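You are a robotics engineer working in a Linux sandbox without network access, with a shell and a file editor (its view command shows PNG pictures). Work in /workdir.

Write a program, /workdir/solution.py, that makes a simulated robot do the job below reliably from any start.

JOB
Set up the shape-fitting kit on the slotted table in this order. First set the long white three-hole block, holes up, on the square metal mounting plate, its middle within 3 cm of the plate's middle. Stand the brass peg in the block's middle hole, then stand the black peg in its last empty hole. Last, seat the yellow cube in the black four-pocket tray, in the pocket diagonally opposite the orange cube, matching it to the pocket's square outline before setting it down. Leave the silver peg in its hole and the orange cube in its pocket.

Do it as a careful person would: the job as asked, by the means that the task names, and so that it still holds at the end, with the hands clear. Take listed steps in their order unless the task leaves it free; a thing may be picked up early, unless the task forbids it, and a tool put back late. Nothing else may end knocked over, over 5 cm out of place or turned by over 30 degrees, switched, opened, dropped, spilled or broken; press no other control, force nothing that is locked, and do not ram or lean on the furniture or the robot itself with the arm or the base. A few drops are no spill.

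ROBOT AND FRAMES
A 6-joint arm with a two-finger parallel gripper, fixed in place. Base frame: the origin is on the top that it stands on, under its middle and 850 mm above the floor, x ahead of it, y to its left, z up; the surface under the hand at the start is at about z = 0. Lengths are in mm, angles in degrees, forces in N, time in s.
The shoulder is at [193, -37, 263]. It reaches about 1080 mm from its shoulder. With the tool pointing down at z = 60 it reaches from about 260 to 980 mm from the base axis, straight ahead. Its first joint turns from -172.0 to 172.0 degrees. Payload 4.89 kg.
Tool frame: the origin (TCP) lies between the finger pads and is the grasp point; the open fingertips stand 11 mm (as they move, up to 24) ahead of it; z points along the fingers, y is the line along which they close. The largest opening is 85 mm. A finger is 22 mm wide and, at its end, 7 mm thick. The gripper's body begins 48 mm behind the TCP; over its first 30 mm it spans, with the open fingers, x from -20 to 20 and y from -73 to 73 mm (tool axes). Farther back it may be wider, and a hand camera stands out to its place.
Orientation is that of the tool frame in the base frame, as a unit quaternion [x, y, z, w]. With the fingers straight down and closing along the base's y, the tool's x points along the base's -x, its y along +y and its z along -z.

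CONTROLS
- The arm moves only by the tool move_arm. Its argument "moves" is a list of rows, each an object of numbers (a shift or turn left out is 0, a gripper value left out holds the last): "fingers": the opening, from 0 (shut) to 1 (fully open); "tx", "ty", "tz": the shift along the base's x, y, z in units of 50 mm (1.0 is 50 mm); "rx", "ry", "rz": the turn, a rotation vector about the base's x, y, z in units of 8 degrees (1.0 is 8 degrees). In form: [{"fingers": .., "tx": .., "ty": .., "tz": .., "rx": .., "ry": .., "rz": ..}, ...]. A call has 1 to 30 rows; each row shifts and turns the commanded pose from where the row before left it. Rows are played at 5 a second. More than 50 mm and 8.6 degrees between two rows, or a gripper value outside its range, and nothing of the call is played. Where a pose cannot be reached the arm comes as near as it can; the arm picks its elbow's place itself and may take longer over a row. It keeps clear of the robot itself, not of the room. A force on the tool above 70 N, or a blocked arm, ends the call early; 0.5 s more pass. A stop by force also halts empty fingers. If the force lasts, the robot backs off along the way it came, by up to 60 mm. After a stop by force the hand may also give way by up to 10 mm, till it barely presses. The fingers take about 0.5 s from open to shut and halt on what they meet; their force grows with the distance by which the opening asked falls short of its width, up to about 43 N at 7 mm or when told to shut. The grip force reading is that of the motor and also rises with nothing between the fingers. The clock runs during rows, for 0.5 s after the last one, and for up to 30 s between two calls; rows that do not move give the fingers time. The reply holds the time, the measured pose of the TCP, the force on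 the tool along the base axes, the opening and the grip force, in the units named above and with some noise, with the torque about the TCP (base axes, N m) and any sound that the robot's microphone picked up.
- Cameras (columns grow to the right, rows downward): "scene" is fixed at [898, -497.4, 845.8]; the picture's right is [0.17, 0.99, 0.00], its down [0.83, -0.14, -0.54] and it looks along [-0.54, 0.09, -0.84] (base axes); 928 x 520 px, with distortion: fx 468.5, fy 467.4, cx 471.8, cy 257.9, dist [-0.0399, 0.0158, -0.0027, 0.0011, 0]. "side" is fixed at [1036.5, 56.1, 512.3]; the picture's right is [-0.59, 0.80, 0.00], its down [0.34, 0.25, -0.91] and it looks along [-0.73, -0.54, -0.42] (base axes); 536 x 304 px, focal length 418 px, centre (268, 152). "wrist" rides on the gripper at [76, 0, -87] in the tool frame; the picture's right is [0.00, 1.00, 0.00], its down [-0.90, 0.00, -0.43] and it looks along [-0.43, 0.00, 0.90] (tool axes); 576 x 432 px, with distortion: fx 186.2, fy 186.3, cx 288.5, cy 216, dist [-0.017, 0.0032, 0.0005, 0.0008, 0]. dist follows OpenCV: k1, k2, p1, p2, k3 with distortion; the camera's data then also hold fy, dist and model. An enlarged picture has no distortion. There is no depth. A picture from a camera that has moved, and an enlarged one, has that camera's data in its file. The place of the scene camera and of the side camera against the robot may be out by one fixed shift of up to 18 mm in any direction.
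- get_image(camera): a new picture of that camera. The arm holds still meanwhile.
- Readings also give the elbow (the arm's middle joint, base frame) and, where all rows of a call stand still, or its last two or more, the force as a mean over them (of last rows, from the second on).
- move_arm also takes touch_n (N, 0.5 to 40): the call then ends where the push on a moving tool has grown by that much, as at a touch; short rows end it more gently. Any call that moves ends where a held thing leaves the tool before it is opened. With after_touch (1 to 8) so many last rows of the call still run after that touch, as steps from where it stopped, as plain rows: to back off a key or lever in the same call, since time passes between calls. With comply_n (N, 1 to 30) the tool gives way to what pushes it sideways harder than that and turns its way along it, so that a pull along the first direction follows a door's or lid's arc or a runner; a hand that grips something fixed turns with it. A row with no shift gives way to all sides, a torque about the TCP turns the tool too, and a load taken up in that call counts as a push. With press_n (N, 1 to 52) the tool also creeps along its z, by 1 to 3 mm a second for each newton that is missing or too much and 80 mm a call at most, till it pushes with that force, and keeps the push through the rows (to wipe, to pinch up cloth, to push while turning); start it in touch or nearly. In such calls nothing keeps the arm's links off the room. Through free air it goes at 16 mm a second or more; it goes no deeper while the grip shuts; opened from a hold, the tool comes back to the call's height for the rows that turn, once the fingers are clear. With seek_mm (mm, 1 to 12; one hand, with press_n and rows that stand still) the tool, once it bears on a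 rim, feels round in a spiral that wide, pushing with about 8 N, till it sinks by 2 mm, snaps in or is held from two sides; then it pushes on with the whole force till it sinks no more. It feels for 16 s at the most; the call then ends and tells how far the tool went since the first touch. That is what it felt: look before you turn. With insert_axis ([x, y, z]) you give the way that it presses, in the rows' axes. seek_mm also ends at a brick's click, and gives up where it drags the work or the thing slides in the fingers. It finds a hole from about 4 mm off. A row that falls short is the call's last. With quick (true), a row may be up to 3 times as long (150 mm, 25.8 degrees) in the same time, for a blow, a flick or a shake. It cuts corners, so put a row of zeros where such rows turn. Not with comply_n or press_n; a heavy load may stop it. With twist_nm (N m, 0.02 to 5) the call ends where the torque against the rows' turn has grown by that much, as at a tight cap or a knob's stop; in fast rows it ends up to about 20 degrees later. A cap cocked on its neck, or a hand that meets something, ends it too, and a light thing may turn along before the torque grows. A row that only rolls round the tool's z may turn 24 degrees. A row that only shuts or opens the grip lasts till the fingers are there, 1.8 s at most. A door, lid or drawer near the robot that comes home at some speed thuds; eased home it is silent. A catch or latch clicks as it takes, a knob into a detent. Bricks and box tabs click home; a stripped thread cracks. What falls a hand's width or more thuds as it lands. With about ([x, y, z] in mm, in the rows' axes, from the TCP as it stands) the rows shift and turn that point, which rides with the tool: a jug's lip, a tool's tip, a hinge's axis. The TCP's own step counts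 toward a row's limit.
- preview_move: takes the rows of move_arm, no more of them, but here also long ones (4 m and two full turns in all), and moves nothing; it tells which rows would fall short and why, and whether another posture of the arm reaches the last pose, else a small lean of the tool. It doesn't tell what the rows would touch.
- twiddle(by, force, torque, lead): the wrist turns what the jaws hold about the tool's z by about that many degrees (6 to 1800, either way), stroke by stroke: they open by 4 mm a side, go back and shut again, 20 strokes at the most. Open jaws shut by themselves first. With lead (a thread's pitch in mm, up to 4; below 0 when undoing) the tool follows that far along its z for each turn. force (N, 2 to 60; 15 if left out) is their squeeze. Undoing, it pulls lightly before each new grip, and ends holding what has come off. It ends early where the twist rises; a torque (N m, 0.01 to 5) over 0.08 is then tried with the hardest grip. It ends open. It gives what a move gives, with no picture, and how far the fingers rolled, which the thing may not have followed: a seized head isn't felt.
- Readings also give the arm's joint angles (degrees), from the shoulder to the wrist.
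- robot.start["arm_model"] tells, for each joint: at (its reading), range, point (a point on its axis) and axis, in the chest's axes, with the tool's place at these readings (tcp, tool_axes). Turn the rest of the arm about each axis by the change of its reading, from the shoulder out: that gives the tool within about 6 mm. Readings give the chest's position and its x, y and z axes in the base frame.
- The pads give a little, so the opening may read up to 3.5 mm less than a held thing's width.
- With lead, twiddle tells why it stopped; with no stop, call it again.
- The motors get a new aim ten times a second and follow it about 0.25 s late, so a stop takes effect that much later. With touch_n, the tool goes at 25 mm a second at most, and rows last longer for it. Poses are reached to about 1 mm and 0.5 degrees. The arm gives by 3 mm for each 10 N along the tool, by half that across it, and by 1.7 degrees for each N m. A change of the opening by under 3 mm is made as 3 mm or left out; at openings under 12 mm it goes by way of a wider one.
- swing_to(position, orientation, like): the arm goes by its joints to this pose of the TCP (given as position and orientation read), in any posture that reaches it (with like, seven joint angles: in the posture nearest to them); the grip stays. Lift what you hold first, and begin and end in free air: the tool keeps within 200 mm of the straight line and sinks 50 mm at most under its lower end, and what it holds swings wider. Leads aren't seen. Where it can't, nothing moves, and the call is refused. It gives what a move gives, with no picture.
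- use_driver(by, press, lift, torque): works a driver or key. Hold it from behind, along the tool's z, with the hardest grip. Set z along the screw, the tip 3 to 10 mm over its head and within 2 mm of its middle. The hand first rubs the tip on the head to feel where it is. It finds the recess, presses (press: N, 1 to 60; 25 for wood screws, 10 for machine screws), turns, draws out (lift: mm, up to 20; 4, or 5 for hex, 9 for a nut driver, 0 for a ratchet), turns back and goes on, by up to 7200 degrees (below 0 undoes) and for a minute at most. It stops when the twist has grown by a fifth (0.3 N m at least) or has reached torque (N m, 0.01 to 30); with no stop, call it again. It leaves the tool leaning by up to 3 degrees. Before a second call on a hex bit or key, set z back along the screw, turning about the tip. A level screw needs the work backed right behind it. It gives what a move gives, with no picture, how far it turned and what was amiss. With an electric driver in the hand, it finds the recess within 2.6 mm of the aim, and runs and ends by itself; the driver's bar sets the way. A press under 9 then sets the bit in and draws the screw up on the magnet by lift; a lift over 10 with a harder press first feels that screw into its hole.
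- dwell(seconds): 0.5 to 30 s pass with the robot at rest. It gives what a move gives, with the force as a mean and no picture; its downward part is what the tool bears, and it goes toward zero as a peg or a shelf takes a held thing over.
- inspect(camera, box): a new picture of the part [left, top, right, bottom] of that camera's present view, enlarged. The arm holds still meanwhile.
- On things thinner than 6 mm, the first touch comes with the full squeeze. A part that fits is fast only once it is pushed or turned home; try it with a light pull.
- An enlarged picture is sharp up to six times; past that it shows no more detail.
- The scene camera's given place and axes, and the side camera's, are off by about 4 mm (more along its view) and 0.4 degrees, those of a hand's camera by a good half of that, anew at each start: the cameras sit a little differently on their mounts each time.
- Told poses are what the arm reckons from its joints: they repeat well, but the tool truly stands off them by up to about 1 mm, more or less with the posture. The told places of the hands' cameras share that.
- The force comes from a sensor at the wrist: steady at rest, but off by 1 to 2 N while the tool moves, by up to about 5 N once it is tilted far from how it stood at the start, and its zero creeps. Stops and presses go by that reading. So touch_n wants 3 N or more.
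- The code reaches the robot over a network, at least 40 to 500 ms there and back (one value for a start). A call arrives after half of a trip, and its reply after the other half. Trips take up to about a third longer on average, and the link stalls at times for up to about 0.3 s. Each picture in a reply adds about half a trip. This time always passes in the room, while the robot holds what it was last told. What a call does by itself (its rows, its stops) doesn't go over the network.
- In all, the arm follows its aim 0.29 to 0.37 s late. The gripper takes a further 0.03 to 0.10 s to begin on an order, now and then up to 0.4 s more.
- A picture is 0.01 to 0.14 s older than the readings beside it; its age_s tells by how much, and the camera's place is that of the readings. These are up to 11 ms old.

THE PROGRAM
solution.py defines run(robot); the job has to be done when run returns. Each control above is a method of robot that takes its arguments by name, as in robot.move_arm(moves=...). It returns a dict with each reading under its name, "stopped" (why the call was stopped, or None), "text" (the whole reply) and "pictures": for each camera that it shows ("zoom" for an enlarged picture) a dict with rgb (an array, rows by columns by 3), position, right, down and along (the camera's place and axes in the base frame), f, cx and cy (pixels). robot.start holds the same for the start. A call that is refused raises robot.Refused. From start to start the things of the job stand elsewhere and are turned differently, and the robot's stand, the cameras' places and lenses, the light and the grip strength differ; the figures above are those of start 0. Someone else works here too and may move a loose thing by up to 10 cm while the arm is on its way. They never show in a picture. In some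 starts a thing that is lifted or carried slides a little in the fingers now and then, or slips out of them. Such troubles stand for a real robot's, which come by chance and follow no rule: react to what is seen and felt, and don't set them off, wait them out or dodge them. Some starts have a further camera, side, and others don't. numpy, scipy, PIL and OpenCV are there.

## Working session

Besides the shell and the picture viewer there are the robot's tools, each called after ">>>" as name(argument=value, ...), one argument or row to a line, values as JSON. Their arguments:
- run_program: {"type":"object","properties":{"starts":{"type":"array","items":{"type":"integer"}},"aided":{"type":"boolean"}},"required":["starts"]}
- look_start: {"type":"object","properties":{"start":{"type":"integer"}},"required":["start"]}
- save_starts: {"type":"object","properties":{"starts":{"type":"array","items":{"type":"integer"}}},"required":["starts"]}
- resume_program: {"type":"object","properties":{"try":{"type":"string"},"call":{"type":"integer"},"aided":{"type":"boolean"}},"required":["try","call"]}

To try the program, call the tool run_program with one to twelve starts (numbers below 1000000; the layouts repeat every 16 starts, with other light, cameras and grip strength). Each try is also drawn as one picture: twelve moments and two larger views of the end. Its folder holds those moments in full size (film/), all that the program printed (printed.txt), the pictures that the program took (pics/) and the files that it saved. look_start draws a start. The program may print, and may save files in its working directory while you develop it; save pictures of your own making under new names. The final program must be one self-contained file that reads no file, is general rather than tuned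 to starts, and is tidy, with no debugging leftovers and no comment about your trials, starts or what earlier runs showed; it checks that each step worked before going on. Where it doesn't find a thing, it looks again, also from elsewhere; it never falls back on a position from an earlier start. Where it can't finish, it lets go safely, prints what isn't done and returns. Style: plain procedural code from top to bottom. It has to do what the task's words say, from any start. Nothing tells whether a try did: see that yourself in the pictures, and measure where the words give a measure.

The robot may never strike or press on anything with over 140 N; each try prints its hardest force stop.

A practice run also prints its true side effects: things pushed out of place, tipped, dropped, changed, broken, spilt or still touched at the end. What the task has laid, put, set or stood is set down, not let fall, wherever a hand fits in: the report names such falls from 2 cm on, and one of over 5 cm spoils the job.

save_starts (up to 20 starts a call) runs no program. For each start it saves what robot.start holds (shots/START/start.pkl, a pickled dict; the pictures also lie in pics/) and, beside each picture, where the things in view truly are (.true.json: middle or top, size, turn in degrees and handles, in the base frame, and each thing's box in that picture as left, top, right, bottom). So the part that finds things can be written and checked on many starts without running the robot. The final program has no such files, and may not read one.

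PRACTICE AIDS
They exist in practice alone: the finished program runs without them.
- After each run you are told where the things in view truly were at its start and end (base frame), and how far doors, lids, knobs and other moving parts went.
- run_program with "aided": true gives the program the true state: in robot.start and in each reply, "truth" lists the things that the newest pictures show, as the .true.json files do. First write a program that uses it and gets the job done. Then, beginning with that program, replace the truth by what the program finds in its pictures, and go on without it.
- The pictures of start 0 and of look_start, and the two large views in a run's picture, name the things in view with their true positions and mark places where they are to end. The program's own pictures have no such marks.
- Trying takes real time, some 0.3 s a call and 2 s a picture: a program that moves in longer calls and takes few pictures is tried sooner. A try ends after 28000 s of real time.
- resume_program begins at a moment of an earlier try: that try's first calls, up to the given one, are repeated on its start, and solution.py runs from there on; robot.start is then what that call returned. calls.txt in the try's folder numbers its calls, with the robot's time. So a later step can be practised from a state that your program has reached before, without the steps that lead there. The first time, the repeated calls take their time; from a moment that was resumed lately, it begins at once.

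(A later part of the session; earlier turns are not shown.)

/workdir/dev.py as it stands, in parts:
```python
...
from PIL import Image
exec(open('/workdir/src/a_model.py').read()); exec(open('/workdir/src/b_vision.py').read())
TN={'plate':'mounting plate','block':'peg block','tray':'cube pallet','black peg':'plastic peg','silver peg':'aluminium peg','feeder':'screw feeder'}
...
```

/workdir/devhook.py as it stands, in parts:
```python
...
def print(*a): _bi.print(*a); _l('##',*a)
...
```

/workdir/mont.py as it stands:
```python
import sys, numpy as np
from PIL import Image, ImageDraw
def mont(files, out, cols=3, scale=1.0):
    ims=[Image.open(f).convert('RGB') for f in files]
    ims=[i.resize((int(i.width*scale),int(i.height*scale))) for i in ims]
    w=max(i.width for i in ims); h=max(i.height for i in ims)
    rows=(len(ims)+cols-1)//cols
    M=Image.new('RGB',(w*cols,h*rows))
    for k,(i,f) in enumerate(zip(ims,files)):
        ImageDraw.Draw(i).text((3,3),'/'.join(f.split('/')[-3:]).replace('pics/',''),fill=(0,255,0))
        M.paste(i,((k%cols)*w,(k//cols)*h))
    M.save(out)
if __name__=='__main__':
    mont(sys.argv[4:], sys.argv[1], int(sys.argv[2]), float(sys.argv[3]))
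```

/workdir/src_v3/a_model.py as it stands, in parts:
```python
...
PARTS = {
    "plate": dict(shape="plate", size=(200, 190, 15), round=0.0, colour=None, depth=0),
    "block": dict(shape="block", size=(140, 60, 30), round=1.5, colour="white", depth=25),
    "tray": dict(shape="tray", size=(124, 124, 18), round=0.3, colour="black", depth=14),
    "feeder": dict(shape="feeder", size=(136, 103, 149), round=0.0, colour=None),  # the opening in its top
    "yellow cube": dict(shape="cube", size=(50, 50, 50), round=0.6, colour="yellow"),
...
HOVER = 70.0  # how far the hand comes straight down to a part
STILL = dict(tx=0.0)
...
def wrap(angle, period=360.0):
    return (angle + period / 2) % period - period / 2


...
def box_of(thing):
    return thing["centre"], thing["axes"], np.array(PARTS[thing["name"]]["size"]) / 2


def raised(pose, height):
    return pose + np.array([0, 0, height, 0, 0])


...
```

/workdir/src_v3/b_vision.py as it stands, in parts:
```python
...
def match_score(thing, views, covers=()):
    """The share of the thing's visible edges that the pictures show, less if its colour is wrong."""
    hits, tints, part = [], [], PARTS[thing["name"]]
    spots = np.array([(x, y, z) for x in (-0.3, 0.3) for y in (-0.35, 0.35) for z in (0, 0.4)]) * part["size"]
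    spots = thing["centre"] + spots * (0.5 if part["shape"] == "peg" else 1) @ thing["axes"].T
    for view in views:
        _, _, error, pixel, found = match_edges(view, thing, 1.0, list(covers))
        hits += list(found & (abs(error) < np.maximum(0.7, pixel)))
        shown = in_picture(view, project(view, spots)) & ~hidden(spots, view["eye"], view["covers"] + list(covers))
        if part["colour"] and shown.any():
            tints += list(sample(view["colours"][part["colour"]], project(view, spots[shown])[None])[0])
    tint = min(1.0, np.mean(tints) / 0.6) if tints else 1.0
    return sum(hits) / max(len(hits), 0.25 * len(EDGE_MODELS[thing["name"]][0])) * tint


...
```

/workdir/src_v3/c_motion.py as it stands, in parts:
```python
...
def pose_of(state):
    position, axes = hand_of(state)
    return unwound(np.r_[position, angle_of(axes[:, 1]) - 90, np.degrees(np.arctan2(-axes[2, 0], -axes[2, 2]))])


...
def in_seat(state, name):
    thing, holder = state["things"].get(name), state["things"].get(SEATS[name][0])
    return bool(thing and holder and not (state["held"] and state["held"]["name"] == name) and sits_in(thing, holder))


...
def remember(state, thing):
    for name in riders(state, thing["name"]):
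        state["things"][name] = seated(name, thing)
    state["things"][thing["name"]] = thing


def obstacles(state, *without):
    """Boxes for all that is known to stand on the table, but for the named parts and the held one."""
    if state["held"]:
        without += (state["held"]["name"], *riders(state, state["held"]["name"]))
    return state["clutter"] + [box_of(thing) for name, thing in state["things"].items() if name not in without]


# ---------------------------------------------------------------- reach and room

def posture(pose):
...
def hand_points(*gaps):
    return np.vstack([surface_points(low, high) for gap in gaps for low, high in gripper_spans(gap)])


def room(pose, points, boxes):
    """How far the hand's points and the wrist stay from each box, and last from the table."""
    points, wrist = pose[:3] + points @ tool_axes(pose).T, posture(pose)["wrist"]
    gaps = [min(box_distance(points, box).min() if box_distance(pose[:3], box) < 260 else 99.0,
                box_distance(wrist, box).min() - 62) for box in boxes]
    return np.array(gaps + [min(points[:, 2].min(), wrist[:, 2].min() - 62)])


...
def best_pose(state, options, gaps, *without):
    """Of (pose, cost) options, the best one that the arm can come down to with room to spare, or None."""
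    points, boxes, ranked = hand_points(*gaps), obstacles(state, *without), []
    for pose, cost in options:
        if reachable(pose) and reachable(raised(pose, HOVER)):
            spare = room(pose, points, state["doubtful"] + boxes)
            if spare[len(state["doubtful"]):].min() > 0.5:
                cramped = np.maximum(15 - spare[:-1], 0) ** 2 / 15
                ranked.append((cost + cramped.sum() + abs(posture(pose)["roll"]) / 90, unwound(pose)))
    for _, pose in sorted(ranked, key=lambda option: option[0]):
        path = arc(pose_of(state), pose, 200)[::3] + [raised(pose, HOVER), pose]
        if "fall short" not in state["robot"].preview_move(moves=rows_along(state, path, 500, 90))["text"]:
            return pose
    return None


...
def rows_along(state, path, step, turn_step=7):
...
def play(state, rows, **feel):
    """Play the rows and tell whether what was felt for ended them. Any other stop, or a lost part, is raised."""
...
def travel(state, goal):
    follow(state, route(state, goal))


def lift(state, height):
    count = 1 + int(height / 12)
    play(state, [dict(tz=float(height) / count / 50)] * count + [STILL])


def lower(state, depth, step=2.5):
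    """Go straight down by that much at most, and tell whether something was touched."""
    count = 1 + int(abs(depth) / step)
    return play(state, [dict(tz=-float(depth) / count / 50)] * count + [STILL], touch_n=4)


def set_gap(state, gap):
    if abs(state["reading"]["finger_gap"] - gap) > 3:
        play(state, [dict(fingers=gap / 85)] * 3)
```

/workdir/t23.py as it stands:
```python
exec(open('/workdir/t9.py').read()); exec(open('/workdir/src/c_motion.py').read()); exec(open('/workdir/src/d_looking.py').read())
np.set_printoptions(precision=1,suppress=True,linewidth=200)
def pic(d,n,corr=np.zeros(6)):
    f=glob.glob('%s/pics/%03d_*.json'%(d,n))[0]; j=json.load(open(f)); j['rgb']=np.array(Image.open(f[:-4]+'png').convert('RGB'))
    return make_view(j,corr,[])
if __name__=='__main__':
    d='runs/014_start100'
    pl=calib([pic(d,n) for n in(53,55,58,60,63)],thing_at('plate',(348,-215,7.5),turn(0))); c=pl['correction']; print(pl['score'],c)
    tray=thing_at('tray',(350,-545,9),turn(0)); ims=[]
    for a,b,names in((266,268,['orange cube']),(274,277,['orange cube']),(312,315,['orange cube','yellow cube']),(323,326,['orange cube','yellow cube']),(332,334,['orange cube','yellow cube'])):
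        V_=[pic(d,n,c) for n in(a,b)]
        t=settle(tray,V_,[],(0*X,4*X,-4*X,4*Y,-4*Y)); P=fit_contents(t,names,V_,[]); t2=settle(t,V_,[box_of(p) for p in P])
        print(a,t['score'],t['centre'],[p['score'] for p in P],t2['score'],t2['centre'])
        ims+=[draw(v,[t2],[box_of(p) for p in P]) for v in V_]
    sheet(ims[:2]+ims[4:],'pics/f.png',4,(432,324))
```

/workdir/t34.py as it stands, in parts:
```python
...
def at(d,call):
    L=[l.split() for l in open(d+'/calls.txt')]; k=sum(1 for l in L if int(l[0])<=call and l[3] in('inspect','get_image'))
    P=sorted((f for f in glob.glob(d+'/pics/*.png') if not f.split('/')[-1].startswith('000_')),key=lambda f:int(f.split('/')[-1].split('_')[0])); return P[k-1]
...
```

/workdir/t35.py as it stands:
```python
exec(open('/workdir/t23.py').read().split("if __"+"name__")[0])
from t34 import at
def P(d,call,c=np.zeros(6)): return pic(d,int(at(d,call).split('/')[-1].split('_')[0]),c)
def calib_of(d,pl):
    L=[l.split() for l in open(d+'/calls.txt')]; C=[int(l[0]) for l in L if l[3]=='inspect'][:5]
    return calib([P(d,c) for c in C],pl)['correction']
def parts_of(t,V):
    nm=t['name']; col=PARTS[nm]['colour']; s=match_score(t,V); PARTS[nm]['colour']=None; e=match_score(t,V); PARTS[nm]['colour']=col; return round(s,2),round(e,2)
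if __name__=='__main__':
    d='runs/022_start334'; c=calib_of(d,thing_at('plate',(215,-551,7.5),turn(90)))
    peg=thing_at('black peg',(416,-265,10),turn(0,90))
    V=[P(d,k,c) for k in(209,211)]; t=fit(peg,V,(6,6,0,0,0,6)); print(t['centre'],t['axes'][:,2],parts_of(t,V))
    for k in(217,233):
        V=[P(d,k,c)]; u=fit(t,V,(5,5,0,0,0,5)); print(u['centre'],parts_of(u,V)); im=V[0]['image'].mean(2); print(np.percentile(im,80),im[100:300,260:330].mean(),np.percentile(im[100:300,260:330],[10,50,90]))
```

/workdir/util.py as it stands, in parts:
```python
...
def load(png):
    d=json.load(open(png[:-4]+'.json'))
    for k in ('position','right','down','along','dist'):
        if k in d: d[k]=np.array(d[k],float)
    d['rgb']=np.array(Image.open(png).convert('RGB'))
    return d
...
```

```bash
cd /workdir; cat src/e_job.py
```

```text
# ---------------------------------------------------------------- picking up

def grasp_pose(point, yaw, tilt, width):
    """The hand pose with the pads over the point and the fingers' lowest corner at its height."""
    sine, cosine = np.sin(np.radians(tilt)), np.cos(np.radians(tilt))
    return np.r_[point - 11 * sine * heading(yaw) + (finger_tip(width) * cosine + 11 * abs(sine)) * Z, yaw, tilt]


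def grasps(thing):
    """Ways to take the part, each with its cost."""
    centre, axes, half = box_of(thing)
    shape, foot, yaw = PARTS[thing["name"]]["shape"], centre - half[2] * Z, angle_of(axes[:, 0])
    if shape == "block":
        ways = [(foot + along * axes[:, 0] + low * Z, yaw + flip, tilt, abs(along + 6) / 5 + low / 3)
                for along in range(-18, 54, 6) for low in (9, 13, 18) for flip in (0, 180) for tilt in (0, -15, 15)]
    elif shape == "cube":
        ways = [(foot + 21 * Z, yaw + flip, tilt, 60 * abs(heading(yaw + flip + 90) @ axes[:, 2]))
                for flip in range(0, 360, 90) for tilt in range(-45, 46, 5)]
    elif abs(axes[2, 2]) > 0.95:
        ways = [(foot + 30 * Z, yaw, tilt, 0) for yaw in range(0, 360, 15) for tilt in (0, -10, 10, -20, 20, -35, 35)]
    else:
        # A lying peg is taken slantwise by one end, so that a turn of the hand stands it up.
        # Where there is no room for that, it is taken by its middle, to be laid down elsewhere.
        ways = []
        for end in (axes[:, 2], -axes[:, 2]):
            ways.append((centre + 12 * end - 7.5 * Z, angle_of(end), -np.degrees(np.arccos(end[2])) / 2, 0))
            ways += [(centre + along * end - 7.5 * Z, angle_of(end), tilt, 30 + abs(along) / 5)
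                     for along in (0, -15, 15) for tilt in (0, -20, 20)]
    return [(grasp_pose(point, yaw, tilt, 2 * half[1]), cost + abs(tilt) / 5 + max(tilt, 0) / 10)
            for point, yaw, tilt, cost in ways]


def look_again(state, name):
    """Fit the part in one more picture, and give how far it is from where it was thought to be."""
    before = state["things"][name]
    thing = fit(before, [take_view(state, [before])], (5, 5, 0, 0, 0, 5), covers=obstacles(state, name))
    if thing["score"] < 0.45:
        raise RuntimeError(f"the {name} is not where it was")
    remember(state, thing)
    return thing["centre"] - before["centre"], Rotation.from_matrix(thing["axes"] @ before["axes"].T).as_rotvec()[2]


def take_hold(state, name, options, width):
    """Come down on the part in the best of these ways, and shut the fingers on it. Tell whether there was room."""
    for opening in (min(width + 25, 76), width + 12):
        grasp = best_pose(state, options, (opening, width), name)
        if grasp is not None:
            break
    else:
        return False
    travel(state, raised(grasp, HOVER))
    set_gap(state, opening)
    follow(state, [raised(grasp, HOVER)])
    shift, spin = look_again(state, name)
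    grasp = grasp + np.r_[shift, np.degrees(spin), 0]
    follow(state, [raised(grasp, HOVER)])
    lower(state, pose_of(state)[2] - grasp[2], 5)
    if np.linalg.norm(pose_of(state)[:3] - grasp[:3]) > 4:
        state["doubtful"] += gripper_boxes(grasp[:3], tool_axes(grasp), opening)[:2]
        raise RuntimeError(f"the hand did not get down to the {name}")
    if np.linalg.norm(look_again(state, name)[0]) > 4:
        raise RuntimeError(f"the {name} has moved")
    try:
        set_gap(state, 0)
        if not -4.5 < state["reading"]["finger_gap"] - width < 10:
            raise RuntimeError(f"the fingers did not close on the {name}")
    except RuntimeError:
        set_gap(state, opening)
        raise
    return True


def draw_clear(state, name):
    """Take a peg that lies along something by its two ends, and slide it out into the open."""
    peg, boxes = state["things"][name], obstacles(state, name)
    across = unit(np.cross(peg["axes"][:, 2], Z))
    out = max((across, -across), key=lambda way: sum(min(box_distance(peg["centre"] + 25 * way, box), 40)
                                                     for box in boxes))
    options = [(grasp_pose(peg["centre"] + 5 * out - 7 * Z, angle_of(out) + flip, tilt, 60), abs(tilt) / 5)
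               for flip in (0, 180) for tilt in (0, -20, 20, -35, 35)]
    if abs(peg["axes"][2, 2]) > 0.3 or not take_hold(state, name, options, 60):
        return False
    play(state, rows_along(state, [pose_of(state) + np.r_[25 * out + Z, 0, 0]], 3) + [STILL], touch_n=6)
    set_gap(state, 76)
    lift(state, HOVER)
    remember(state, dict(peg, centre=peg["centre"] + 25 * out))
    return True


def squared(held):
    """The part as the closed pads leave it: midway between them and flat on them, a peg's top toward the hand."""
    axes = held["axes"]
    up = unit(axes[:, 2] * (1, 0, 1)) * (1 if axes[2, 2] < 0 else -1)
    across = Y * (-1 if axes[1, 1] < 0 else 1)
    return thing_at(held["name"], held["centre"] * (1, 0, 1), np.array([np.cross(across, up), across, up]).T)


def pick(state, name):
    """Lift the part and see how it sits in the fingers; where they have no room, make some instead."""
    state["done"].discard(name)
    # A tilt of the hand at which the seat proved out of reach gives way to the next best.
    options = [(pose, cost + 10 * state["vain_tilts"].count((name, round(pose[4] / 10))))
               for pose, cost in grasps(state["things"][name])]
    if take_hold(state, name, options, PARTS[name]["size"][1]):
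        state["held"] = squared(in_tool_frame(state, state["things"][name]))
        lift(state, 40)
        measure_grip(state, take_view(state, [held_thing(state)]))
    elif PARTS[name]["shape"] != "peg" or not draw_clear(state, name):
        raise LookupError(f"no way was found to take hold of the {name}")


# ---------------------------------------------------------------- setting down

def upright_tilt(held):
    """The hand's tilt at which the held part is upright."""
    return np.degrees(np.arctan2(-held["axes"][0, 2], -held["axes"][2, 2]))


def skew(state):
    """By how much the fingers stand wider than the held part, as they do when they have it by its edges."""
    return max(state["reading"]["finger_gap"] - PARTS[state["held"]["name"]]["size"][1], 0)


def placing_pose(held, centre, yaw, tilt):
    return np.r_[centre - tool_axes([0, 0, 0, yaw, tilt]) @ held["centre"], yaw, tilt]


def seating_pose(state, held, yaw):
    """The hand pose near that yaw that has the held part in its seat; a cube is squared to its pocket."""
    seat, tilt = seated(held["name"], state["things"][SEATS[held["name"]][0]]), upright_tilt(held)
    if PARTS[held["name"]]["shape"] == "cube":
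        yaw += wrap(angle_of(seat["axes"][:, 0]) - angle_of(tool_axes([0, 0, 0, yaw, tilt]) @ held["axes"][:, 0]), 90)
    return placing_pose(held, seat["centre"], yaw, tilt)


def seatings(state):
    """Ways to set the held part in its seat: the block turned as it was, the others seen from the open side."""
    held = state["held"]
    holder = state["things"][SEATS[held["name"]][0]]
    if held["name"] == "block":
        wanted = angle_of(state["things"]["block"]["axes"][:, 1] * held["axes"][1, 1]) - 90
        return [(seating_pose(state, held, wanted + off), abs(off) / 5) for off in range(-180, 180, 12)]
    wanted = angle_of(holder["axes"][:, 0]) + 180
    costs = {off: abs(wrap(off, 180)) / 10 + abs(off) / 90 for off in range(-180, 180, 15)}
    if holder["name"] == "tray":
        costs = {0: 0, 90: 0, 180: 5, 270: 5}
    return [(seating_pose(state, held, wanted + off), cost) for off, cost in costs.items()]


def release(state):
    """Open the fingers a little, note where the part was left, and lift the hand off it."""
    thing = held_thing(state)
    state["held"] = None
    remember(state, thing)
    set_gap(state, 2 * box_of(thing)[2][1] + 14)
    lift(state, HOVER)


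def set_aside(state):
    """Put the held part on bare table near where it was taken from: upright if the hand can tilt so far."""
    held, spots, here = state["held"], state["spots"], pose_of(state)
    half, tilt = box_of(held)[2], upright_tilt(held)
    height, tilt = (half[2], tilt) if abs(tilt) < 56 else (half[0], tilt - 90 * np.sign(tilt))
    free = np.min([box_distance(spots, box) for box in obstacles(state) + state["doubtful"]], axis=0) - half[0]
    awkward = np.maximum(abs(np.hypot(*(spots - SHOULDER)[:, :2].T) - 600) - 200, 0)
    away = np.hypot(*(spots - state["things"][held["name"]]["centre"])[:, :2].T)
    costs = np.maximum(80 - free, 0) / 3 + awkward / 5 + away / 10
    options = [(placing_pose(held, spots[k] + height * Z, yaw, tilt), costs[k] + abs(wrap(yaw - here[3])) / 30)
               for k in np.argsort(costs)[:150:10] if free[k] > 15 for yaw in range(0, 360, 20)]
    goal = best_pose(state, options, (2 * half[1] + 14,))
    if goal is None:
        raise LookupError(f"no place was found to put the {held['name']} down")
    spot = goal[:3] + tool_axes(goal) @ held["centre"]
    travel(state, goal)
    held = measure_grip(state, take_view(state, [held_thing(state)]))
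    goal = placing_pose(held, spot, goal[3], upright_tilt(held) if height == half[2] else goal[4])
    follow(state, [np.r_[goal[:2], pose_of(state)[2], goal[3:]]])
    if not lower(state, pose_of(state)[2] - goal[2] + 8) or pose_of(state)[2] > goal[2] + 8 + 1.5 * skew(state):
        state["doubtful"].append((spot * (1, 1, 0), np.eye(3), half))
        lift(state, 30)
        raise RuntimeError(f"the {held['name']} did not come to rest on the table")
    release(state)
    state["things"][held["name"]]["centre"][2] = height


def line_up(state, goal, least):
    """Fit the held part and its holder in one picture, and give the seating pose that they call for."""
    name = state["held"]["name"]
    holder = state["things"][SEATS[name][0]]
    view = take_view(state, [held_thing(state), seated(name, holder) if name == "block" else holder])
    held = measure_grip(state, view)
    if holder["name"] in FITTED:
        view["covers"][-1] = box_of(held_thing(state))
        holder = fit(holder, [view], (4, 4, 0, 0, 0, 3), covers=obstacles(state, holder["name"]), reach=4)
        if holder["score"] < least:
            return None
        remember(state, holder)
    return seating_pose(state, held, goal[3])


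def come_over_seat(state):
    """Carry the part to above its seat. Gives the seating pose, or None if the grip or the holder do not allow it."""
    name, tilt = state["held"]["name"], upright_tilt(state["held"])
    if abs(tilt) > 28 or skew(state) > 1.2:
        return None
    goal = best_pose(state, seatings(state), PARTS[name]["size"][1] + np.array([0, 14]))
    if goal is None:
        state["vain_tilts"].append((name, round(tilt / 10)))
        return None
    travel(state, goal)
    return line_up(state, goal, 0.6)


def insert(state, goal):
    """Line the part up just over its seat and lower it, feeling for the way in if it catches. Tell if it went in."""
    name = state["held"]["name"]
    depth = PARTS[SEATS[name][0]]["depth"]
    for attempt in range(3):
        follow(state, [np.r_[goal[:2], max(pose_of(state)[2], goal[2] + depth + 14), goal[3:]]])
        for gap in (14, 10, 7, 5):
            follow(state, [raised(goal, depth + gap)])
            goal = line_up(state, goal, 0.3)
            if goal is None:
                return False
            off = goal - pose_of(state)
            if not depth or (np.hypot(*off[:2]) < 0.55 and abs(off[3:]).max() < 0.9):
                break
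        touched = lower(state, pose_of(state)[2] - goal[2] + 8)
        short = pose_of(state)[2] - goal[2]
        if touched and depth and short > 3 and (attempt or short < depth - 5):
            play(state, [STILL] * 5, press_n=8, seek_mm=4, insert_axis=[0, 0, -1])
            short = pose_of(state)[2] - goal[2]
        if touched and short < max(depth - 6, 10 * (not depth)):
            release(state)
            thing, seat = state["things"][name], seated(name, state["things"][SEATS[name][0]])
            remember(state, seat if depth else dict(seat, axes=turn(angle_of(thing["axes"][:, 0]))))
            return True
        lift(state, max(depth + 14 - short, 5))
    return False


# ---------------------------------------------------------------- the job

def undone(state):
    """The steps to do: a part counts once the hand has set it down and it has been seen in its seat."""
    return [name for name in STEPS if name not in state["done"] or not in_seat(state, name)]


def carry_out(state, name):
    """One go at a step: find the part and its holder, take the part, seat it, and look at the result."""
    holder = SEATS[name][0]
    if not state["held"]:
        if holder in FITTED and state["latest"] != holder:
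            locate(state, holder)
        locate(state, name)
        if undone(state)[0] == name:
            pick(state, name)
    if not state["held"]:
        return
    goal = come_over_seat(state)
    if goal is None or not insert(state, goal):
        set_aside(state)
        print(f"The {name} was put down, to be taken afresh.")
        return
    locate(state, holder if holder in FITTED else name)
    state["done"].add(name)
    print(f"The {name} is {'in place' if in_seat(state, name) else 'not in place yet'}.")


def clear_away(state):
    """Put down whatever is still held, and take the hand up and away from the things."""
    try:
        if state["held"]:
            set_aside(state)
    except (RuntimeError, LookupError, state["robot"].Refused):
        if state["held"] and lower(state, pose_of(state)[2]):
            release(state)
    follow(state, [within_reach(np.r_[pose_of(state)[:2], 300, pose_of(state)[3:]])])


def run(robot):
    state = dict(robot=robot, reading=robot.start, correction=np.zeros(6), things={}, clutter=[SLAB], doubtful=[],
                 tallest=150.0, spots=None, first_views=[], surveys=0, held=None, latest=None, vain_tilts=[],
                 done={"silver peg"})
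    position, axes = hand_of(state)
    lens = make_view(robot.start["pictures"]["wrist"], np.zeros(6), [])
    state["lens"] = dict(lens, eye=(lens["eye"] - position) @ axes, axes=lens["axes"] @ axes)
    misses, checked = 0, False
    for _ in range(60):
        try:
            if not state["things"]:
                take_stock(state)
            if undone(state):
                carry_out(state, state["held"]["name"] if state["held"] else undone(state)[0])
            if not undone(state):
                locate(state, "block")
                checked = not undone(state)
            misses = 0
        except (RuntimeError, LookupError, robot.Refused) as trouble:
            print(f"Trouble: {trouble}.")
            misses += isinstance(trouble, LookupError)
        if checked or misses == 3:
            break
    try:
        clear_away(state)
    except (RuntimeError, robot.Refused) as trouble:
        print(f"Trouble: {trouble}.")
    print("The kit is set up." if checked else f"Not done: {', '.join(undone(state)) or 'the last check'}.")
```

```bash
cd /workdir; ls runs | tail -15; cat t34.py | head -40; cat t39.py; cat devhook.py | head -80
```

```text
019_start331
020_start331
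021_start331
022_start332
022_start333
022_start334
022_start335
022_start416
022_start417
022_start418
022_start419
022_start420
022_start421
022_start422
022_start427
import glob,sys
from mont import mont
def at(d,call):
    L=[l.split() for l in open(d+'/calls.txt')]; k=sum(1 for l in L if int(l[0])<=call and l[3] in('inspect','get_image'))
    P=sorted((f for f in glob.glob(d+'/pics/*.png') if not f.split('/')[-1].startswith('000_')),key=lambda f:int(f.split('/')[-1].split('_')[0])); return P[k-1]
if __name__=='__main__':
    F=[at('runs/018_start331',c) for c in(60,63,78)]+[at('runs/018_start325',c) for c in(91,94,109)]
    mont(F,'pics/f.png',3,1.0); print(F)
exec(open('/workdir/t35.py').read().split("if __"+"name__")[0]); exec(open('/workdir/src/e_job.py').read())
d='runs/022_start419'; st=pickle.load(open('stock_419.pkl','rb')); c=st['correction']
st['things']['block']=thing_at('block',(542,-238,30),turn(135))
V=[P(d,k,c) for k in(116,118)]; t=settle(search('brass peg',V,np.array([455,120,0.]),60,0.,True,3)[0],V,[]); print(t['centre'],t['axes'][:,2],t['score']); st['things']['brass peg']=t
for k in(126,129,132,153,156,160):
    j=json.load(open(at(d,k)[:-3]+'json')); print(k,j['position'],np.round(angle_of(np.array(j['right']))-90))
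class R:
    def preview_move(s,**k): return dict(text='')
def at_pose(p): st['reading']=dict(position=p[:3],orientation=Rotation.from_matrix(tool_axes(p)).as_quat(),finger_gap=20)
st['robot']=R(); at_pose(np.r_[450,100,200,20,0.])
g=best_pose(st,grasps(t),(45,20),'brass peg'); print('grasp',g); at_pose(g); st['held']=squared(in_tool_frame(st,t)); at_pose(raised(g,40)); print(upright_tilt(st['held']))
def travel(s,goal): print('aside',goal); raise SystemExit
set_aside(st)


# ======== dev hook (not part of the final program)
import pickle as _pk, time as _tm, traceback as _tb, builtins as _bi
_TN={'plate':'mounting plate','block':'peg block','tray':'cube pallet','black peg':'plastic peg','silver peg':'aluminium peg','feeder':'screw feeder'}
_T={}; _log=open('log.txt','w'); _S={}; _shots=[]
def _l(*a): _bi.print('%5.0f'%_S.get('clock',0),*a,file=_log,flush=True)
def print(*a): _bi.print(*a); _l('##',*a)
np.set_printoptions(precision=1,suppress=True,linewidth=200)
class _Rob:
    def __init__(s,r): s.r=r; s.start=r.start; s.Refused=r.Refused; s.upd(r.start)
    def upd(s,x):
        _S['clock']=x.get('clock',_S.get('clock',0))
        for t in x.get('truth',[]):
            if 'centre' in t or 'top' in t: _T[t['name']]=dict(t,c=np.array(t.get('centre',t.get('top')),float))
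    def __getattr__(s,n):
        def f(**k):
            x=getattr(s.r,n)(**k); s.upd(x)
            if n=='preview_move' and 'fall short' in x['text']: _l('   preview',x['text'][:200].replace('\n',' '))
            if n=='move_arm':
                if x['stopped']: _l('   stop',x['position'],x['ft_force'],x['stopped'][:70])
                elif 'seek_mm' not in k:
                    want=np.array(_S.get('pos',s.start['position']))+50*np.array([[r.get(q,0) for q in('tx','ty','tz')] for r in k['moves']]).sum(0)
                    if np.linalg.norm(want-x['position'])>3: _l('   SHORT',want,x['position'],x['text'][:300].replace('\n',' '))
                if x.get('heard'): _l('   heard',x['heard'])
            if 'position' in x: _S['pos']=x['position']
            if n in('inspect','get_image'): _S['n']=_S.get('n',0)+1
            return x
        return f
def _err(t):
    g=_T.get(_TN.get(t['name'],t['name']))
    return '%s %s y%.0f up%.2f s%.2f'%(t['name'],t['centre'],angle_of(t['axes'][:,0]),t['axes'][2,2],t['score'])+(' ERR %s tilt%s'%(t['centre']-g['c'],g.get('tilt')) if g else '')
def _wrap(name,after):
    f=globals()[name]
    def g(*a,**k):
        r=f(*a,**k)
        try: after(r,*a,**k)
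        except Exception: _l(_tb.format_exc())
        return r
    globals()[name]=g
_wrap('calibrate',lambda r,*a:_l('calib',_err(r),r['correction'][:3],np.degrees(r['correction'][3:])*10))
_wrap('search',lambda r,n,v,m,sp,floor=0,lying=False,*a,**k:r and _l('  search',floor,lying,_err(r[0]),['%.2f'%t['merit'] for t in r[:6 if 'spare' in n else 3]]))
_wrap('settle',lambda r,*a:_S.setdefault('settle',[]).append(r))
def _conf(r,s,g,least):
    L=_S.pop('settle'); _l('confirm #%d'%_S['n'],r,_err(L[-1]),' '.join('%s%.2f'%(t['name'][:2],t['score']) for t in L[:-1]))
_wrap('confirm',_conf)
_wrap('best_pose',lambda r,s,o,*a:_l(' pose',r,None if r is None else room(r,hand_points(*a[0]),obstacles(s,*a[1:]))[:-1].min().round(1)))
_wrap('look_again',lambda r,s,n:_l(' again #%d'%_S['n'],_err(s['things'][n])))
_wrap('route',lambda r,s,g:s['held'] and _l(' route z%.0f'%min(p[2] for p in r)))
_wrap('fit',lambda r,*a,**k:_S.setdefault('fits',[]).append(r))
def _grip(r,s,v):
    p,a=hand_of(s); t=thing_at(r['name'],p+a@r['centre'],a@r['axes']); t['score']=match_score(t,[dict(v,covers=v['covers'][:-1])])
    _l(' grip #%d'%_S['n'],r['centre'],'tilt %.1f'%upright_tilt(r),_err(t),'F',s['reading']['grip_force'])
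_wrap('measure_grip',_grip)
_wrap('line_up',lambda r,s,*a:_l(' line',None if r is None else r-pose_of(s),_err(_S['fits'][-1])))
_wrap('lower',lambda r,s,*a:_l(' lower',r,pose_of(s),s['reading']['ft_force']))
_wrap('take_view',lambda r,s,*a,**k:_shots.append(dict(n=_S['n'],truth=dict(_T),things=dict(s['things']),held=s['held'],reading={q:s['reading'][q] for q in('position','orientation','finger_gap')},view=dict({q:r[q] for q in r if q not in('image','colours')}))))
_run=run
def run(robot):
    t=_tm.time(); c=_tm.process_time()
    try: _run(_Rob(robot))
    except BaseException: _l(_tb.format_exc()); raise
    finally: _l('real %.0f cpu %.0f'%(_tm.time()-t,_tm.process_time()-c)); _pk.dump(_shots,open('shots.pkl','wb'))

# ---- practice scenarios, by start number // 1000 (aided practice only)
import os as _os, re as _re
_start=int((_re.findall(r'start(\d+)',_os.getcwd()) or [0])[0]); _sc=_start//1000; _rng=np.random.default_rng(_start); _did=set()
def _once(k):
    if k in _did: return False
    _did.add(k); return True
def _fool(s,n):
    t=s['things'][n]; d=_rng.uniform(15,100)*heading(_rng.uniform(0,360)); _l('@@ belief moved',n,d)
    remember(s,dict(t,centre=t['centre']+d,axes=turn(_rng.uniform(-20,20))@t['axes']))
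def _drop(s):
    _l('@@ drop at',pose_of(s)); s['robot'].move_arm(moves=[dict(fingers=min(1,(s['reading']['finger_gap']+10)/85))]*5)
    held=s['held']; s['held']=None; lift(s,40); s['held']=dict(held,centre=held['centre']+np.array([0,0,40.])); play(s,[dict(fingers=0)]*3)
_pick,_cos=pick,come_over_seat
def pick(s,n):
    if _sc==1 and _once('p'+n): _fool(s,n)
    if _sc==3 and 'peg' in n and _once('p'+n):
```

```bash
cd /workdir; d=$(ls -d runs/022*419*); echo $d; ls $d; cat $d/printed.txt | head -40; wc -l $d/calls.txt; head -5 $d/calls.txt | cut -c1-200
```

```text
runs/022_start419
calls.txt
film
film.png
pics
printed.txt
solution.py
The block is in place.
Trouble: the brass peg slipped out of the fingers.
The brass peg was put down, to be taken afresh.
The brass peg was put down, to be taken afresh.
Trouble: the brass peg slipped out of the fingers.
Trouble: the brass peg slipped out of the fingers.
Trouble: the brass peg slipped out of the fingers.
Trouble: no way was found to take hold of the brass peg.
Trouble: no way was found to take hold of the brass peg.
Trouble: no way was found to take hold of the brass peg.
Not done: brass peg, black peg, yellow cube.
346 runs/022_start419/calls.txt
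1 4.5 s move_arm
2 4.7 s get_image
3 7.8 s move_arm
4 8.1 s get_image
5 11.1 s move_arm
```

```bash
cd /workdir; sed -n 112,215p runs/022_start419/calls.txt | awk '{printf "%s:%s:%s ", $1,$2,$4}'; echo; cat t35.py | head -30; python - <<'E'
import json,numpy as np
from t34 import at
d='runs/022_start419'
L=[l.split() for l in open(d+'/calls.txt')]
for l in L:
    k=int(l[0])
    if 112<=k<=215 and l[3] in('inspect','get_image'):
        f=at(d,k); j=json.load(open(f[:-3]+'json')); print(k,l[1],f.split('/')[-1],np.round(j['position']),np.round(j['right'],2),np.round(j['along'],2))
E
```

```text
112:250.9:inspect 113:253.4:move_arm 114:253.7:inspect 115:265.5:move_arm 116:265.8:inspect 117:268.2:move_arm 118:268.5:inspect 119:269.5:preview_move 120:271.6:move_arm 121:273.3:move_arm 122:275.2:move_arm 123:275.4:inspect 124:277.1:move_arm 125:281.2:move_arm 126:281.5:inspect 127:283.4:move_arm 128:285.2:move_arm 129:285.5:inspect 130:286.7:preview_move 131:288.4:move_arm 132:288.7:inspect 133:290.3:move_arm 134:295.9:move_arm 135:297.6:move_arm 136:299.9:move_arm 137:304.8:move_arm 138:306.9:move_arm 139:307.1:inspect 140:309.6:move_arm 141:309.9:inspect 142:314.6:move_arm 143:314.9:inspect 144:317.3:move_arm 145:317.6:inspect 146:318.5:preview_move 147:321.6:move_arm 148:323.3:move_arm 149:325.2:move_arm 150:325.5:inspect 151:327.1:move_arm 152:331.1:move_arm 153:331.4:inspect 154:333.4:move_arm 155:335.3:move_arm 156:335.6:inspect 157:337.0:preview_move 158:337.3:preview_move 159:344.2:move_arm 160:344.5:inspect 161:346.2:move_arm 162:350.1:move_arm 163:351.8:move_arm 164:354.1:move_arm 165:358.6:move_arm 166:360.5:move_arm 167:360.8:inspect 168:363.2:move_arm 169:363.5:inspect 170:368.0:move_arm 171:368.3:inspect 172:370.8:move_arm 173:371.0:inspect 174:372.4:preview_move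 175:374.5:move_arm 176:376.2:move_arm 177:377.9:move_arm 178:378.2:inspect 179:379.8:move_arm 180:383.8:move_arm 181:384.0:inspect 182:386.0:move_arm 183:387.8:move_arm 184:388.1:inspect 185:388.7:preview_move 186:395.0:move_arm 187:397.3:dwell 188:400.0:move_arm 189:402.1:move_arm 190:402.3:inspect 191:404.8:move_arm 192:405.0:inspect 193:408.7:move_arm 194:408.9:inspect 195:411.4:move_arm 196:411.7:inspect 197:414.2:move_arm 198:414.5:inspect 199:417.0:move_arm 200:417.2:inspect 201:419.9:move_arm 202:420.2:inspect 203:422.6:move_arm 204:422.9:inspect 205:437.1:move_arm 206:437.4:inspect 207:439.8:move_arm 208:440.1:inspect 209:441.0:preview_move 210:444.9:move_arm 211:446.6:move_arm 212:448.4:move_arm 213:448.7:inspect 214:450.4:move_arm 215:454.5:move_arm 
exec(open('/workdir/t23.py').read().split("if __"+"name__")[0])
from t34 import at
def P(d,call,c=np.zeros(6)): return pic(d,int(at(d,call).split('/')[-1].split('_')[0]),c)
def calib_of(d,pl):
    L=[l.split() for l in open(d+'/calls.txt')]; C=[int(l[0]) for l in L if l[3]=='inspect'][:5]
    return calib([P(d,c) for c in C],pl)['correction']
def parts_of(t,V):
    nm=t['name']; col=PARTS[nm]['colour']; s=match_score(t,V); PARTS[nm]['colour']=None; e=match_score(t,V); PARTS[nm]['colour']=col; return round(s,2),round(e,2)
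if __name__=='__main__':
    d='runs/022_start334'; c=calib_of(d,thing_at('plate',(215,-551,7.5),turn(90)))
    peg=thing_at('black peg',(416,-265,10),turn(0,90))
    V=[P(d,k,c) for k in(209,211)]; t=fit(peg,V,(6,6,0,0,0,6)); print(t['centre'],t['axes'][:,2],parts_of(t,V))
    for k in(217,233):
        V=[P(d,k,c)]; u=fit(t,V,(5,5,0,0,0,5)); print(u['centre'],parts_of(u,V)); im=V[0]['image'].mean(2); print(np.percentile(im,80),im[100:300,260:330].mean(),np.percentile(im[100:300,260:330],[10,50,90]))
112 250.9 134_zoom.png [ 490. -111.  348.] [0.04 1.   0.  ] [ 0.43 -0.02 -0.9 ]
114 253.7 137_zoom.png [ 350. -104.  346.] [0.05 1.   0.  ] [ 0.43 -0.02 -0.9 ]
116 265.8 139_zoom.png [426.  51. 288.] [-0.32  0.95  0.  ] [ 0.41  0.14 -0.9 ]
118 268.5 142_zoom.png [380. 183. 286.] [-0.32  0.95 -0.  ] [ 0.41  0.14 -0.9 ]
123 275.4 147_zoom.png [376. 106. 183.] [-0.36  0.93  0.  ] [ 0.4   0.16 -0.9 ]
126 281.5 150_zoom.png [376. 105. 112.] [-0.36  0.93  0.  ] [ 0.4   0.16 -0.9 ]
129 285.5 154_zoom.png [376. 105. 152.] [-0.36  0.93  0.  ] [ 0.4   0.16 -0.9 ]
132 288.7 157_zoom.png [371. 103. 168.] [-0.34  0.94  0.  ] [ 0.4   0.14 -0.91]
139 307.1 165_zoom.png [ 473. -283.  287.] [0.45 0.89 0.  ] [ 0.38 -0.19 -0.9 ]
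141 309.9 167_zoom.png [ 534. -156.  287.] [0.44 0.9  0.  ] [ 0.39 -0.19 -0.9 ]
143 314.9 169_zoom.png [419.  50. 286.] [-0.32  0.95  0.  ] [ 0.4   0.14 -0.9 ]
145 317.6 172_zoom.png [373. 182. 287.] [-0.33  0.94  0.  ] [ 0.4   0.14 -0.9 ]
150 325.5 177_zoom.png [466. 140. 213.] [-0.34  0.94 -0.  ] [-0.31 -0.11 -0.94]
153 331.4 180_zoom.png [466. 140. 144.] [-0.34  0.94 -0.  ] [-0.31 -0.11 -0.95]
156 335.6 184_zoom.png [465. 140. 184.] [-0.34  0.94 -0.  ] [-0.31 -0.11 -0.95]
160 344.5 188_zoom.png [316. 175.  94.] [ 0.34  0.94 -0.  ] [ 0.88 -0.32 -0.34]
167 360.8 196_zoom.png [ 472. -282.  287.] [0.44 0.9  0.  ] [ 0.39 -0.19 -0.9 ]
169 363.5 198_zoom.png [ 534. -157.  287.] [0.44 0.9  0.  ] [ 0.39 -0.19 -0.9 ]
171 368.3 200_zoom.png [421.  50. 287.] [-0.32  0.95 -0.  ] [ 0.41  0.14 -0.9 ]
173 371.0 202_zoom.png [377. 183. 287.] [-0.32  0.95 -0.  ] [ 0.41  0.14 -0.9 ]
178 378.2 208_zoom.png [364. 129. 211.] [0. 1. 0.] [ 0.43  0.   -0.9 ]
181 384.0 211_zoom.png [364. 129. 141.] [0. 1. 0.] [ 0.43  0.   -0.9 ]
184 388.1 214_zoom.png [364. 129. 181.] [0. 1. 0.] [ 0.43  0.   -0.9 ]
190 402.3 221_zoom.png [ 472. -282.  287.] [0.45 0.89 0.  ] [ 0.38 -0.19 -0.9 ]
192 405.0 223_zoom.png [ 534. -156.  287.] [0.45 0.89 0.  ] [ 0.38 -0.19 -0.9 ]
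194 408.9 225_zoom.png [ 532. -205.  286.] [0.27 0.96 0.  ] [ 0.42 -0.12 -0.9 ]
196 411.7 227_zoom.png [570. -70. 287.] [ 0.27  0.96 -0.  ] [ 0.41 -0.12 -0.9 ]
198 414.5 229_zoom.png [498. -31. 347.] [ 0.27  0.96 -0.  ] [ 0.41 -0.12 -0.9 ]
200 417.2 232_zoom.png [632. -66. 346.] [0.27 0.96 0.  ] [ 0.42 -0.12 -0.9 ]
202 420.2 234_zoom.png [ 585. -239.  347.] [ 0.27  0.96 -0.  ] [ 0.41 -0.12 -0.9 ]
204 422.9 236_zoom.png [ 448. -204.  347.] [0.27 0.96 0.  ] [ 0.42 -0.12 -0.9 ]
206 437.4 238_zoom.png [ 572. -225.  287.] [ 0.29  0.96 -0.  ] [ 0.41 -0.12 -0.9 ]
208 440.1 241_zoom.png [611. -92. 286.] [0.29 0.96 0.  ] [ 0.42 -0.12 -0.9 ]
213 448.7 246_zoom.png [ 599. -233.  178.] [-0.85  0.53  0.  ] [ 0.23  0.37 -0.9 ]
```

```bash
cd /workdir; OMP_NUM_THREADS=1 python t39.py; python - <<'E'
import pickle
from t34 import at
from mont import mont
st=pickle.load(open('stock_419.pkl','rb'))
for n,t in st['things'].items(): print(n,t['centre'].round(),round(t['score'],2))
print(len(st['spots']), st['doubtful'])
d='runs/022_start419'
mont([at(d,c) for c in (116,123,129,132,143,150,156,160,171)],'pics/f.png',3,0.8)
E
```

```text
[447.  133.8  10. ] [0.9 0.4 0. ] 0.9045454545454545
126 [376.5, 105.4, 112.4] 21.0
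129 [376.2, 105.3, 152.5] 21.0
132 [370.6, 103.4, 168.2] 20.0
153 [466.3, 140.3, 143.8] 20.0
156 [465.2, 140.0, 183.8] 20.0
160 [316.5, 175.1, 93.5] -20.0
grasp [433.1 128.3  26.4  21.4   0. ]
89.99999999700698
aside [445.9  32.4  26.4  20.   -0. ]
plate [ 542. -239.    7.] 0.86
tray [775.  -4.   9.] 0.66
block [587.  99.  15.] 0.76
yellow cube [1034. -115.   25.] 0.8
brass peg [371.  88.  30.] 0.62
black peg [487. 138.  30.] 0.78
568 [(array([585.10770502, 338.27881757,  50.        ]), array([[ 7.05213884e-01, -7.08994625e-01,  7.89732633e-11],
       [ 7.08994625e-01,  7.05213884e-01,  1.71526847e-12],
       [-5.69091578e-11,  5.47819880e-11,  1.00000000e+00]]), array([125,  61,  50])), (array([585.10770502, 338.27881757,  30.        ]), array([[ 7.05213884e-01, -7.08994625e-01,  7.89732633e-11],
       [ 7.08994625e-01,  7.05213884e-01,  1.71526847e-12],
       [-5.69091578e-11,  5.47819880e-11,  1.00000000e+00]]), array([ 90, 130,  30]))]
```

View /workdir/pics/f.png

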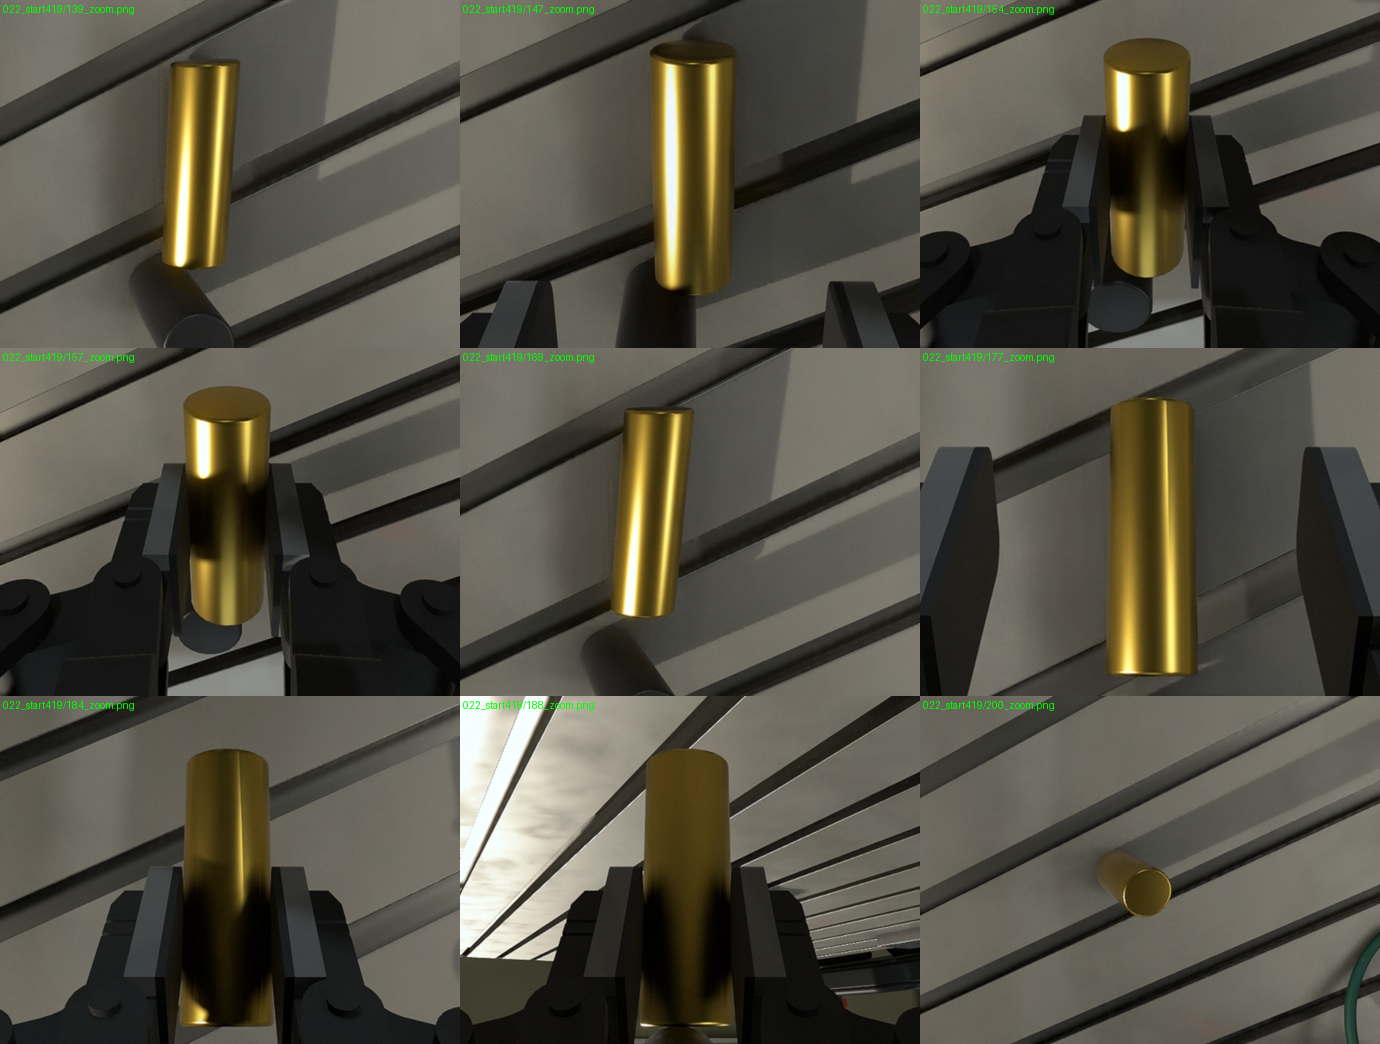

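```bash
cd /workdir; python - <<'E'
import re
def sub(f,a,b):
    s=open('src/'+f).read(); assert s.count(a)==1,(f,a,s.count(a)); open('src/'+f,'w').write(s.replace(a,b))
sub('b_vision.py','''    tint = min(1.0, np.mean(tints) / 0.6) if tints else 1.0
''','''    least = 0.75 if part["colour"] == "black" else 0.0  # in shade, black may look as light as the table
    tint = np.clip(np.mean(tints) / 0.6, least, 1.0) if tints else 1.0
''')
sub('c_motion.py','''# ---------------------------------------------------------------- reach and room
''','''def margins(state, *without):
    """Boxes to keep out of if there is a choice: doubtful places, and some room round loose pegs, which topple."""
    without += (state["held"]["name"],) if state["held"] else ()
    pegs = [box_of(thing) for name, thing in state["things"].items()
            if PARTS[name]["shape"] == "peg" and name not in without and not in_seat(state, name)]
    return state["doubtful"] + [(centre, axes, half + 10) for centre, axes, half in pegs]


# ---------------------------------------------------------------- reach and room
''')
sub('c_motion.py','''    points, boxes, ranked = hand_points(*gaps), obstacles(state, *without), []
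''','''    points, boxes, soft, ranked = hand_points(*gaps), obstacles(state, *without), margins(state, *without), []
''')
sub('c_motion.py','''            spare = room(pose, points, state["doubtful"] + boxes)
            if spare[len(state["doubtful"]):].min() > 0.5:
''','''            spare = room(pose, points, soft + boxes)
            if spare[len(soft):].min() > 0.5:
''')
sub('e_job.py','''    """The hand pose with the pads over the point and the fingers' lowest corner at its height."""
    sine, cosine = np.sin(np.radians(tilt)), np.cos(np.radians(tilt))
''','''    """The hand pose with the pads over the point and the fingers' lowest corner at its height, clear of the table."""
    point, sine, cosine = np.r_[point[:2], max(point[2], 2.0)], np.sin(np.radians(tilt)), np.cos(np.radians(tilt))
''')
sub('e_job.py','''    for opening in (min(width + 25, 76), width + 12):
''','''    # A grasp that had to be repeated at one spot gives way to the next best.
    options = [(pose, cost + 6 * sum((abs(wrap(pose - tried, 360)) < (8, 8, 8, 20, 6)).all() for tried in state["tried"]))
               for pose, cost in options]
    for opening in (min(width + 25, 76), width + 12):
''')
sub('e_job.py','''    travel(state, raised(grasp, HOVER))
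    set_gap(state, opening)
''','''    state["tried"].append(grasp)
    travel(state, raised(grasp, HOVER))
    set_gap(state, opening)
''')
sub('e_job.py','''    """Take a peg that lies along something by its two ends, and slide it out into the open."""''',
'''    """Take a peg that lies along something by its two ends, and shift it out into the open."""''')
sub('e_job.py','''    play(state, rows_along(state, [pose_of(state) + np.r_[25 * out + Z, 0, 0]], 3) + [STILL], touch_n=6)
    set_gap(state, 76)
    lift(state, HOVER)
    remember(state, dict(peg, centre=peg["centre"] + 25 * out))
''','''    path = [pose_of(state) + np.r_[aside * out + 5 * Z, 0, 0] for aside in (2, 30)]
    play(state, rows_along(state, path, 3) + [STILL], touch_n=6)
    lower(state, 5, 1.5)
    set_gap(state, 76)
    lift(state, HOVER)
    remember(state, dict(peg, centre=np.r_[(peg["centre"] + 30 * out)[:2], 10]))
''')
sub('e_job.py','''for box in obstacles(state) + state["doubtful"]], axis=0) - half[0]
''','''for box in obstacles(state) + state["doubtful"]], axis=0) - half.max()
''')
sub('e_job.py','''    costs = np.maximum(80 - free, 0) / 3 + awkward / 5 + away / 10
''','''    costs = np.maximum(70 - free, 0) ** 2 / 100 + awkward / 5 + away / 10
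''')
sub('e_job.py','''latest=None, vain_tilts=[],
                 done={"silver peg"})''','''latest=None, vain_tilts=[],
                 tried=[], done={"silver peg"})''')
E
grep -n "tried" src/e_job.py; sed -n 80,140p devhook.py
```

```text
46:    options = [(pose, cost + 6 * sum((abs(wrap(pose - tried, 360)) < (8, 8, 8, 20, 6)).all() for tried in state["tried"]))
54:    state["tried"].append(grasp)
290:                 tried=[], done={"silver peg"})
    if _sc==3 and 'peg' in n and _once('p'+n):
        t=s['things'][n]; o=[(grasp_pose(t['centre']+12*Z,y,-45,20),0) for y in range(0,360,15)]
        take_hold(s,n,o,20); s['held']=squared(in_tool_frame(s,s['things'][n])); lift(s,45); measure_grip(s,take_view(s,[held_thing(s)]))
        H=s['things']['plate' if n=='brass peg' else 'block']; h=box_of(H)[2]; o=[]
        for k,sg in [(1,1),(1,-1)]+[(0,1),(0,-1)]*(n=='brass peg'):
            c=H['centre']+H['axes'][:,k]*sg*(h[k]+12.5)+(h[2]+14)*Z+(30*H['axes'][:,0] if n=='black peg' else 0)
            o+=[(placing_pose(s['held'],c,angle_of(H['axes'][:,1-k])+f,45),0) for f in(0,180)]
        o=[q for q,_ in o if reachable(q)]; g=unwound(max(o,key=lambda q:room(q,hand_points(20,30),obstacles(s)).min()-abs(posture(q)['roll'])/1000)); _l('@@ lay',g,room(g,hand_points(20,30),obstacles(s)).min())
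        travel(s,g); follow(s,[raised(g,20),g]); _drop(s)
    _pick(s,n)
def come_over_seat(s):
    n=s['held']['name']
    if _sc==1 and n in('brass peg','yellow cube') and _once('c'+n): _fool(s,SEATS[n][0])
    if _sc==2 and _once('c'+n):
        g=seating_pose(s,s['held'],pose_of(s)[3]) if abs(upright_tilt(s['held']))<28 else pose_of(s); g=g+np.r_[_rng.uniform(0,90 if n!='block' else 130)*heading(_rng.uniform(0,360)),0,0]
        travel(s,within_reach(g)); _drop(s)
    return _cos(s)
_cos2=come_over_seat
def come_over_seat(s):
    n=s['held']['name']
    if _sc==4 and n in('yellow cube','block') and _once('c'+n):
        g=seating_pose(s,s['held'],pose_of(s)[3]); H=s['things'][SEATS[n][0]]
        if n=='block': g=g+np.r_[H['axes'][:,_rng.integers(2)]*_rng.choice([-1,1])*_rng.uniform(85,115),0,0]
        else:
            g=best_pose(s,seatings(s),(50,64)); o=[(-_rng.uniform(8,20),0),(0,_rng.uniform(8,20)),(-50,0),(-_rng.uniform(8,16),-_rng.uniform(8,16)),(10,10),(-59,12)][_start%6]
            g=g+np.r_[H['axes']@np.r_[o,0],0,0]
        travel(s,within_reach(g))
        if n!='block': follow(s,[raised(g,30)])
        _drop(s)
    return _cos2(s)
_co=carry_out
def carry_out(s,n):
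    if _sc==5 and n=='brass peg' and _once('sv'):
        take_hold(s,'silver peg',grasps(s['things']['silver peg']),20); s['held']=squared(in_tool_frame(s,s['things']['silver peg'])); lift(s,45); measure_grip(s,take_view(s,[held_thing(s)]))
        sp=s['spots']; fr=np.min([box_distance(sp,b) for b in obstacles(s)],axis=0); c=sp[(fr>70)&(np.linalg.norm(sp-s['things']['block']['centre'],axis=1)<300)]; c=c[_rng.integers(len(c))]
        g=best_pose(s,[(placing_pose(s['held'],c+50*Z,y,-45),_rng.uniform(0,10)) for y in range(0,360,20)],(30,)); travel(s,g); follow(s,[g])
        s['held']=None; set_gap(s,40); lift(s,60); s['done'].add('silver peg'); _l('@@ silver dropped',c); locate(s,'block'); return
    _co(s,n)
```

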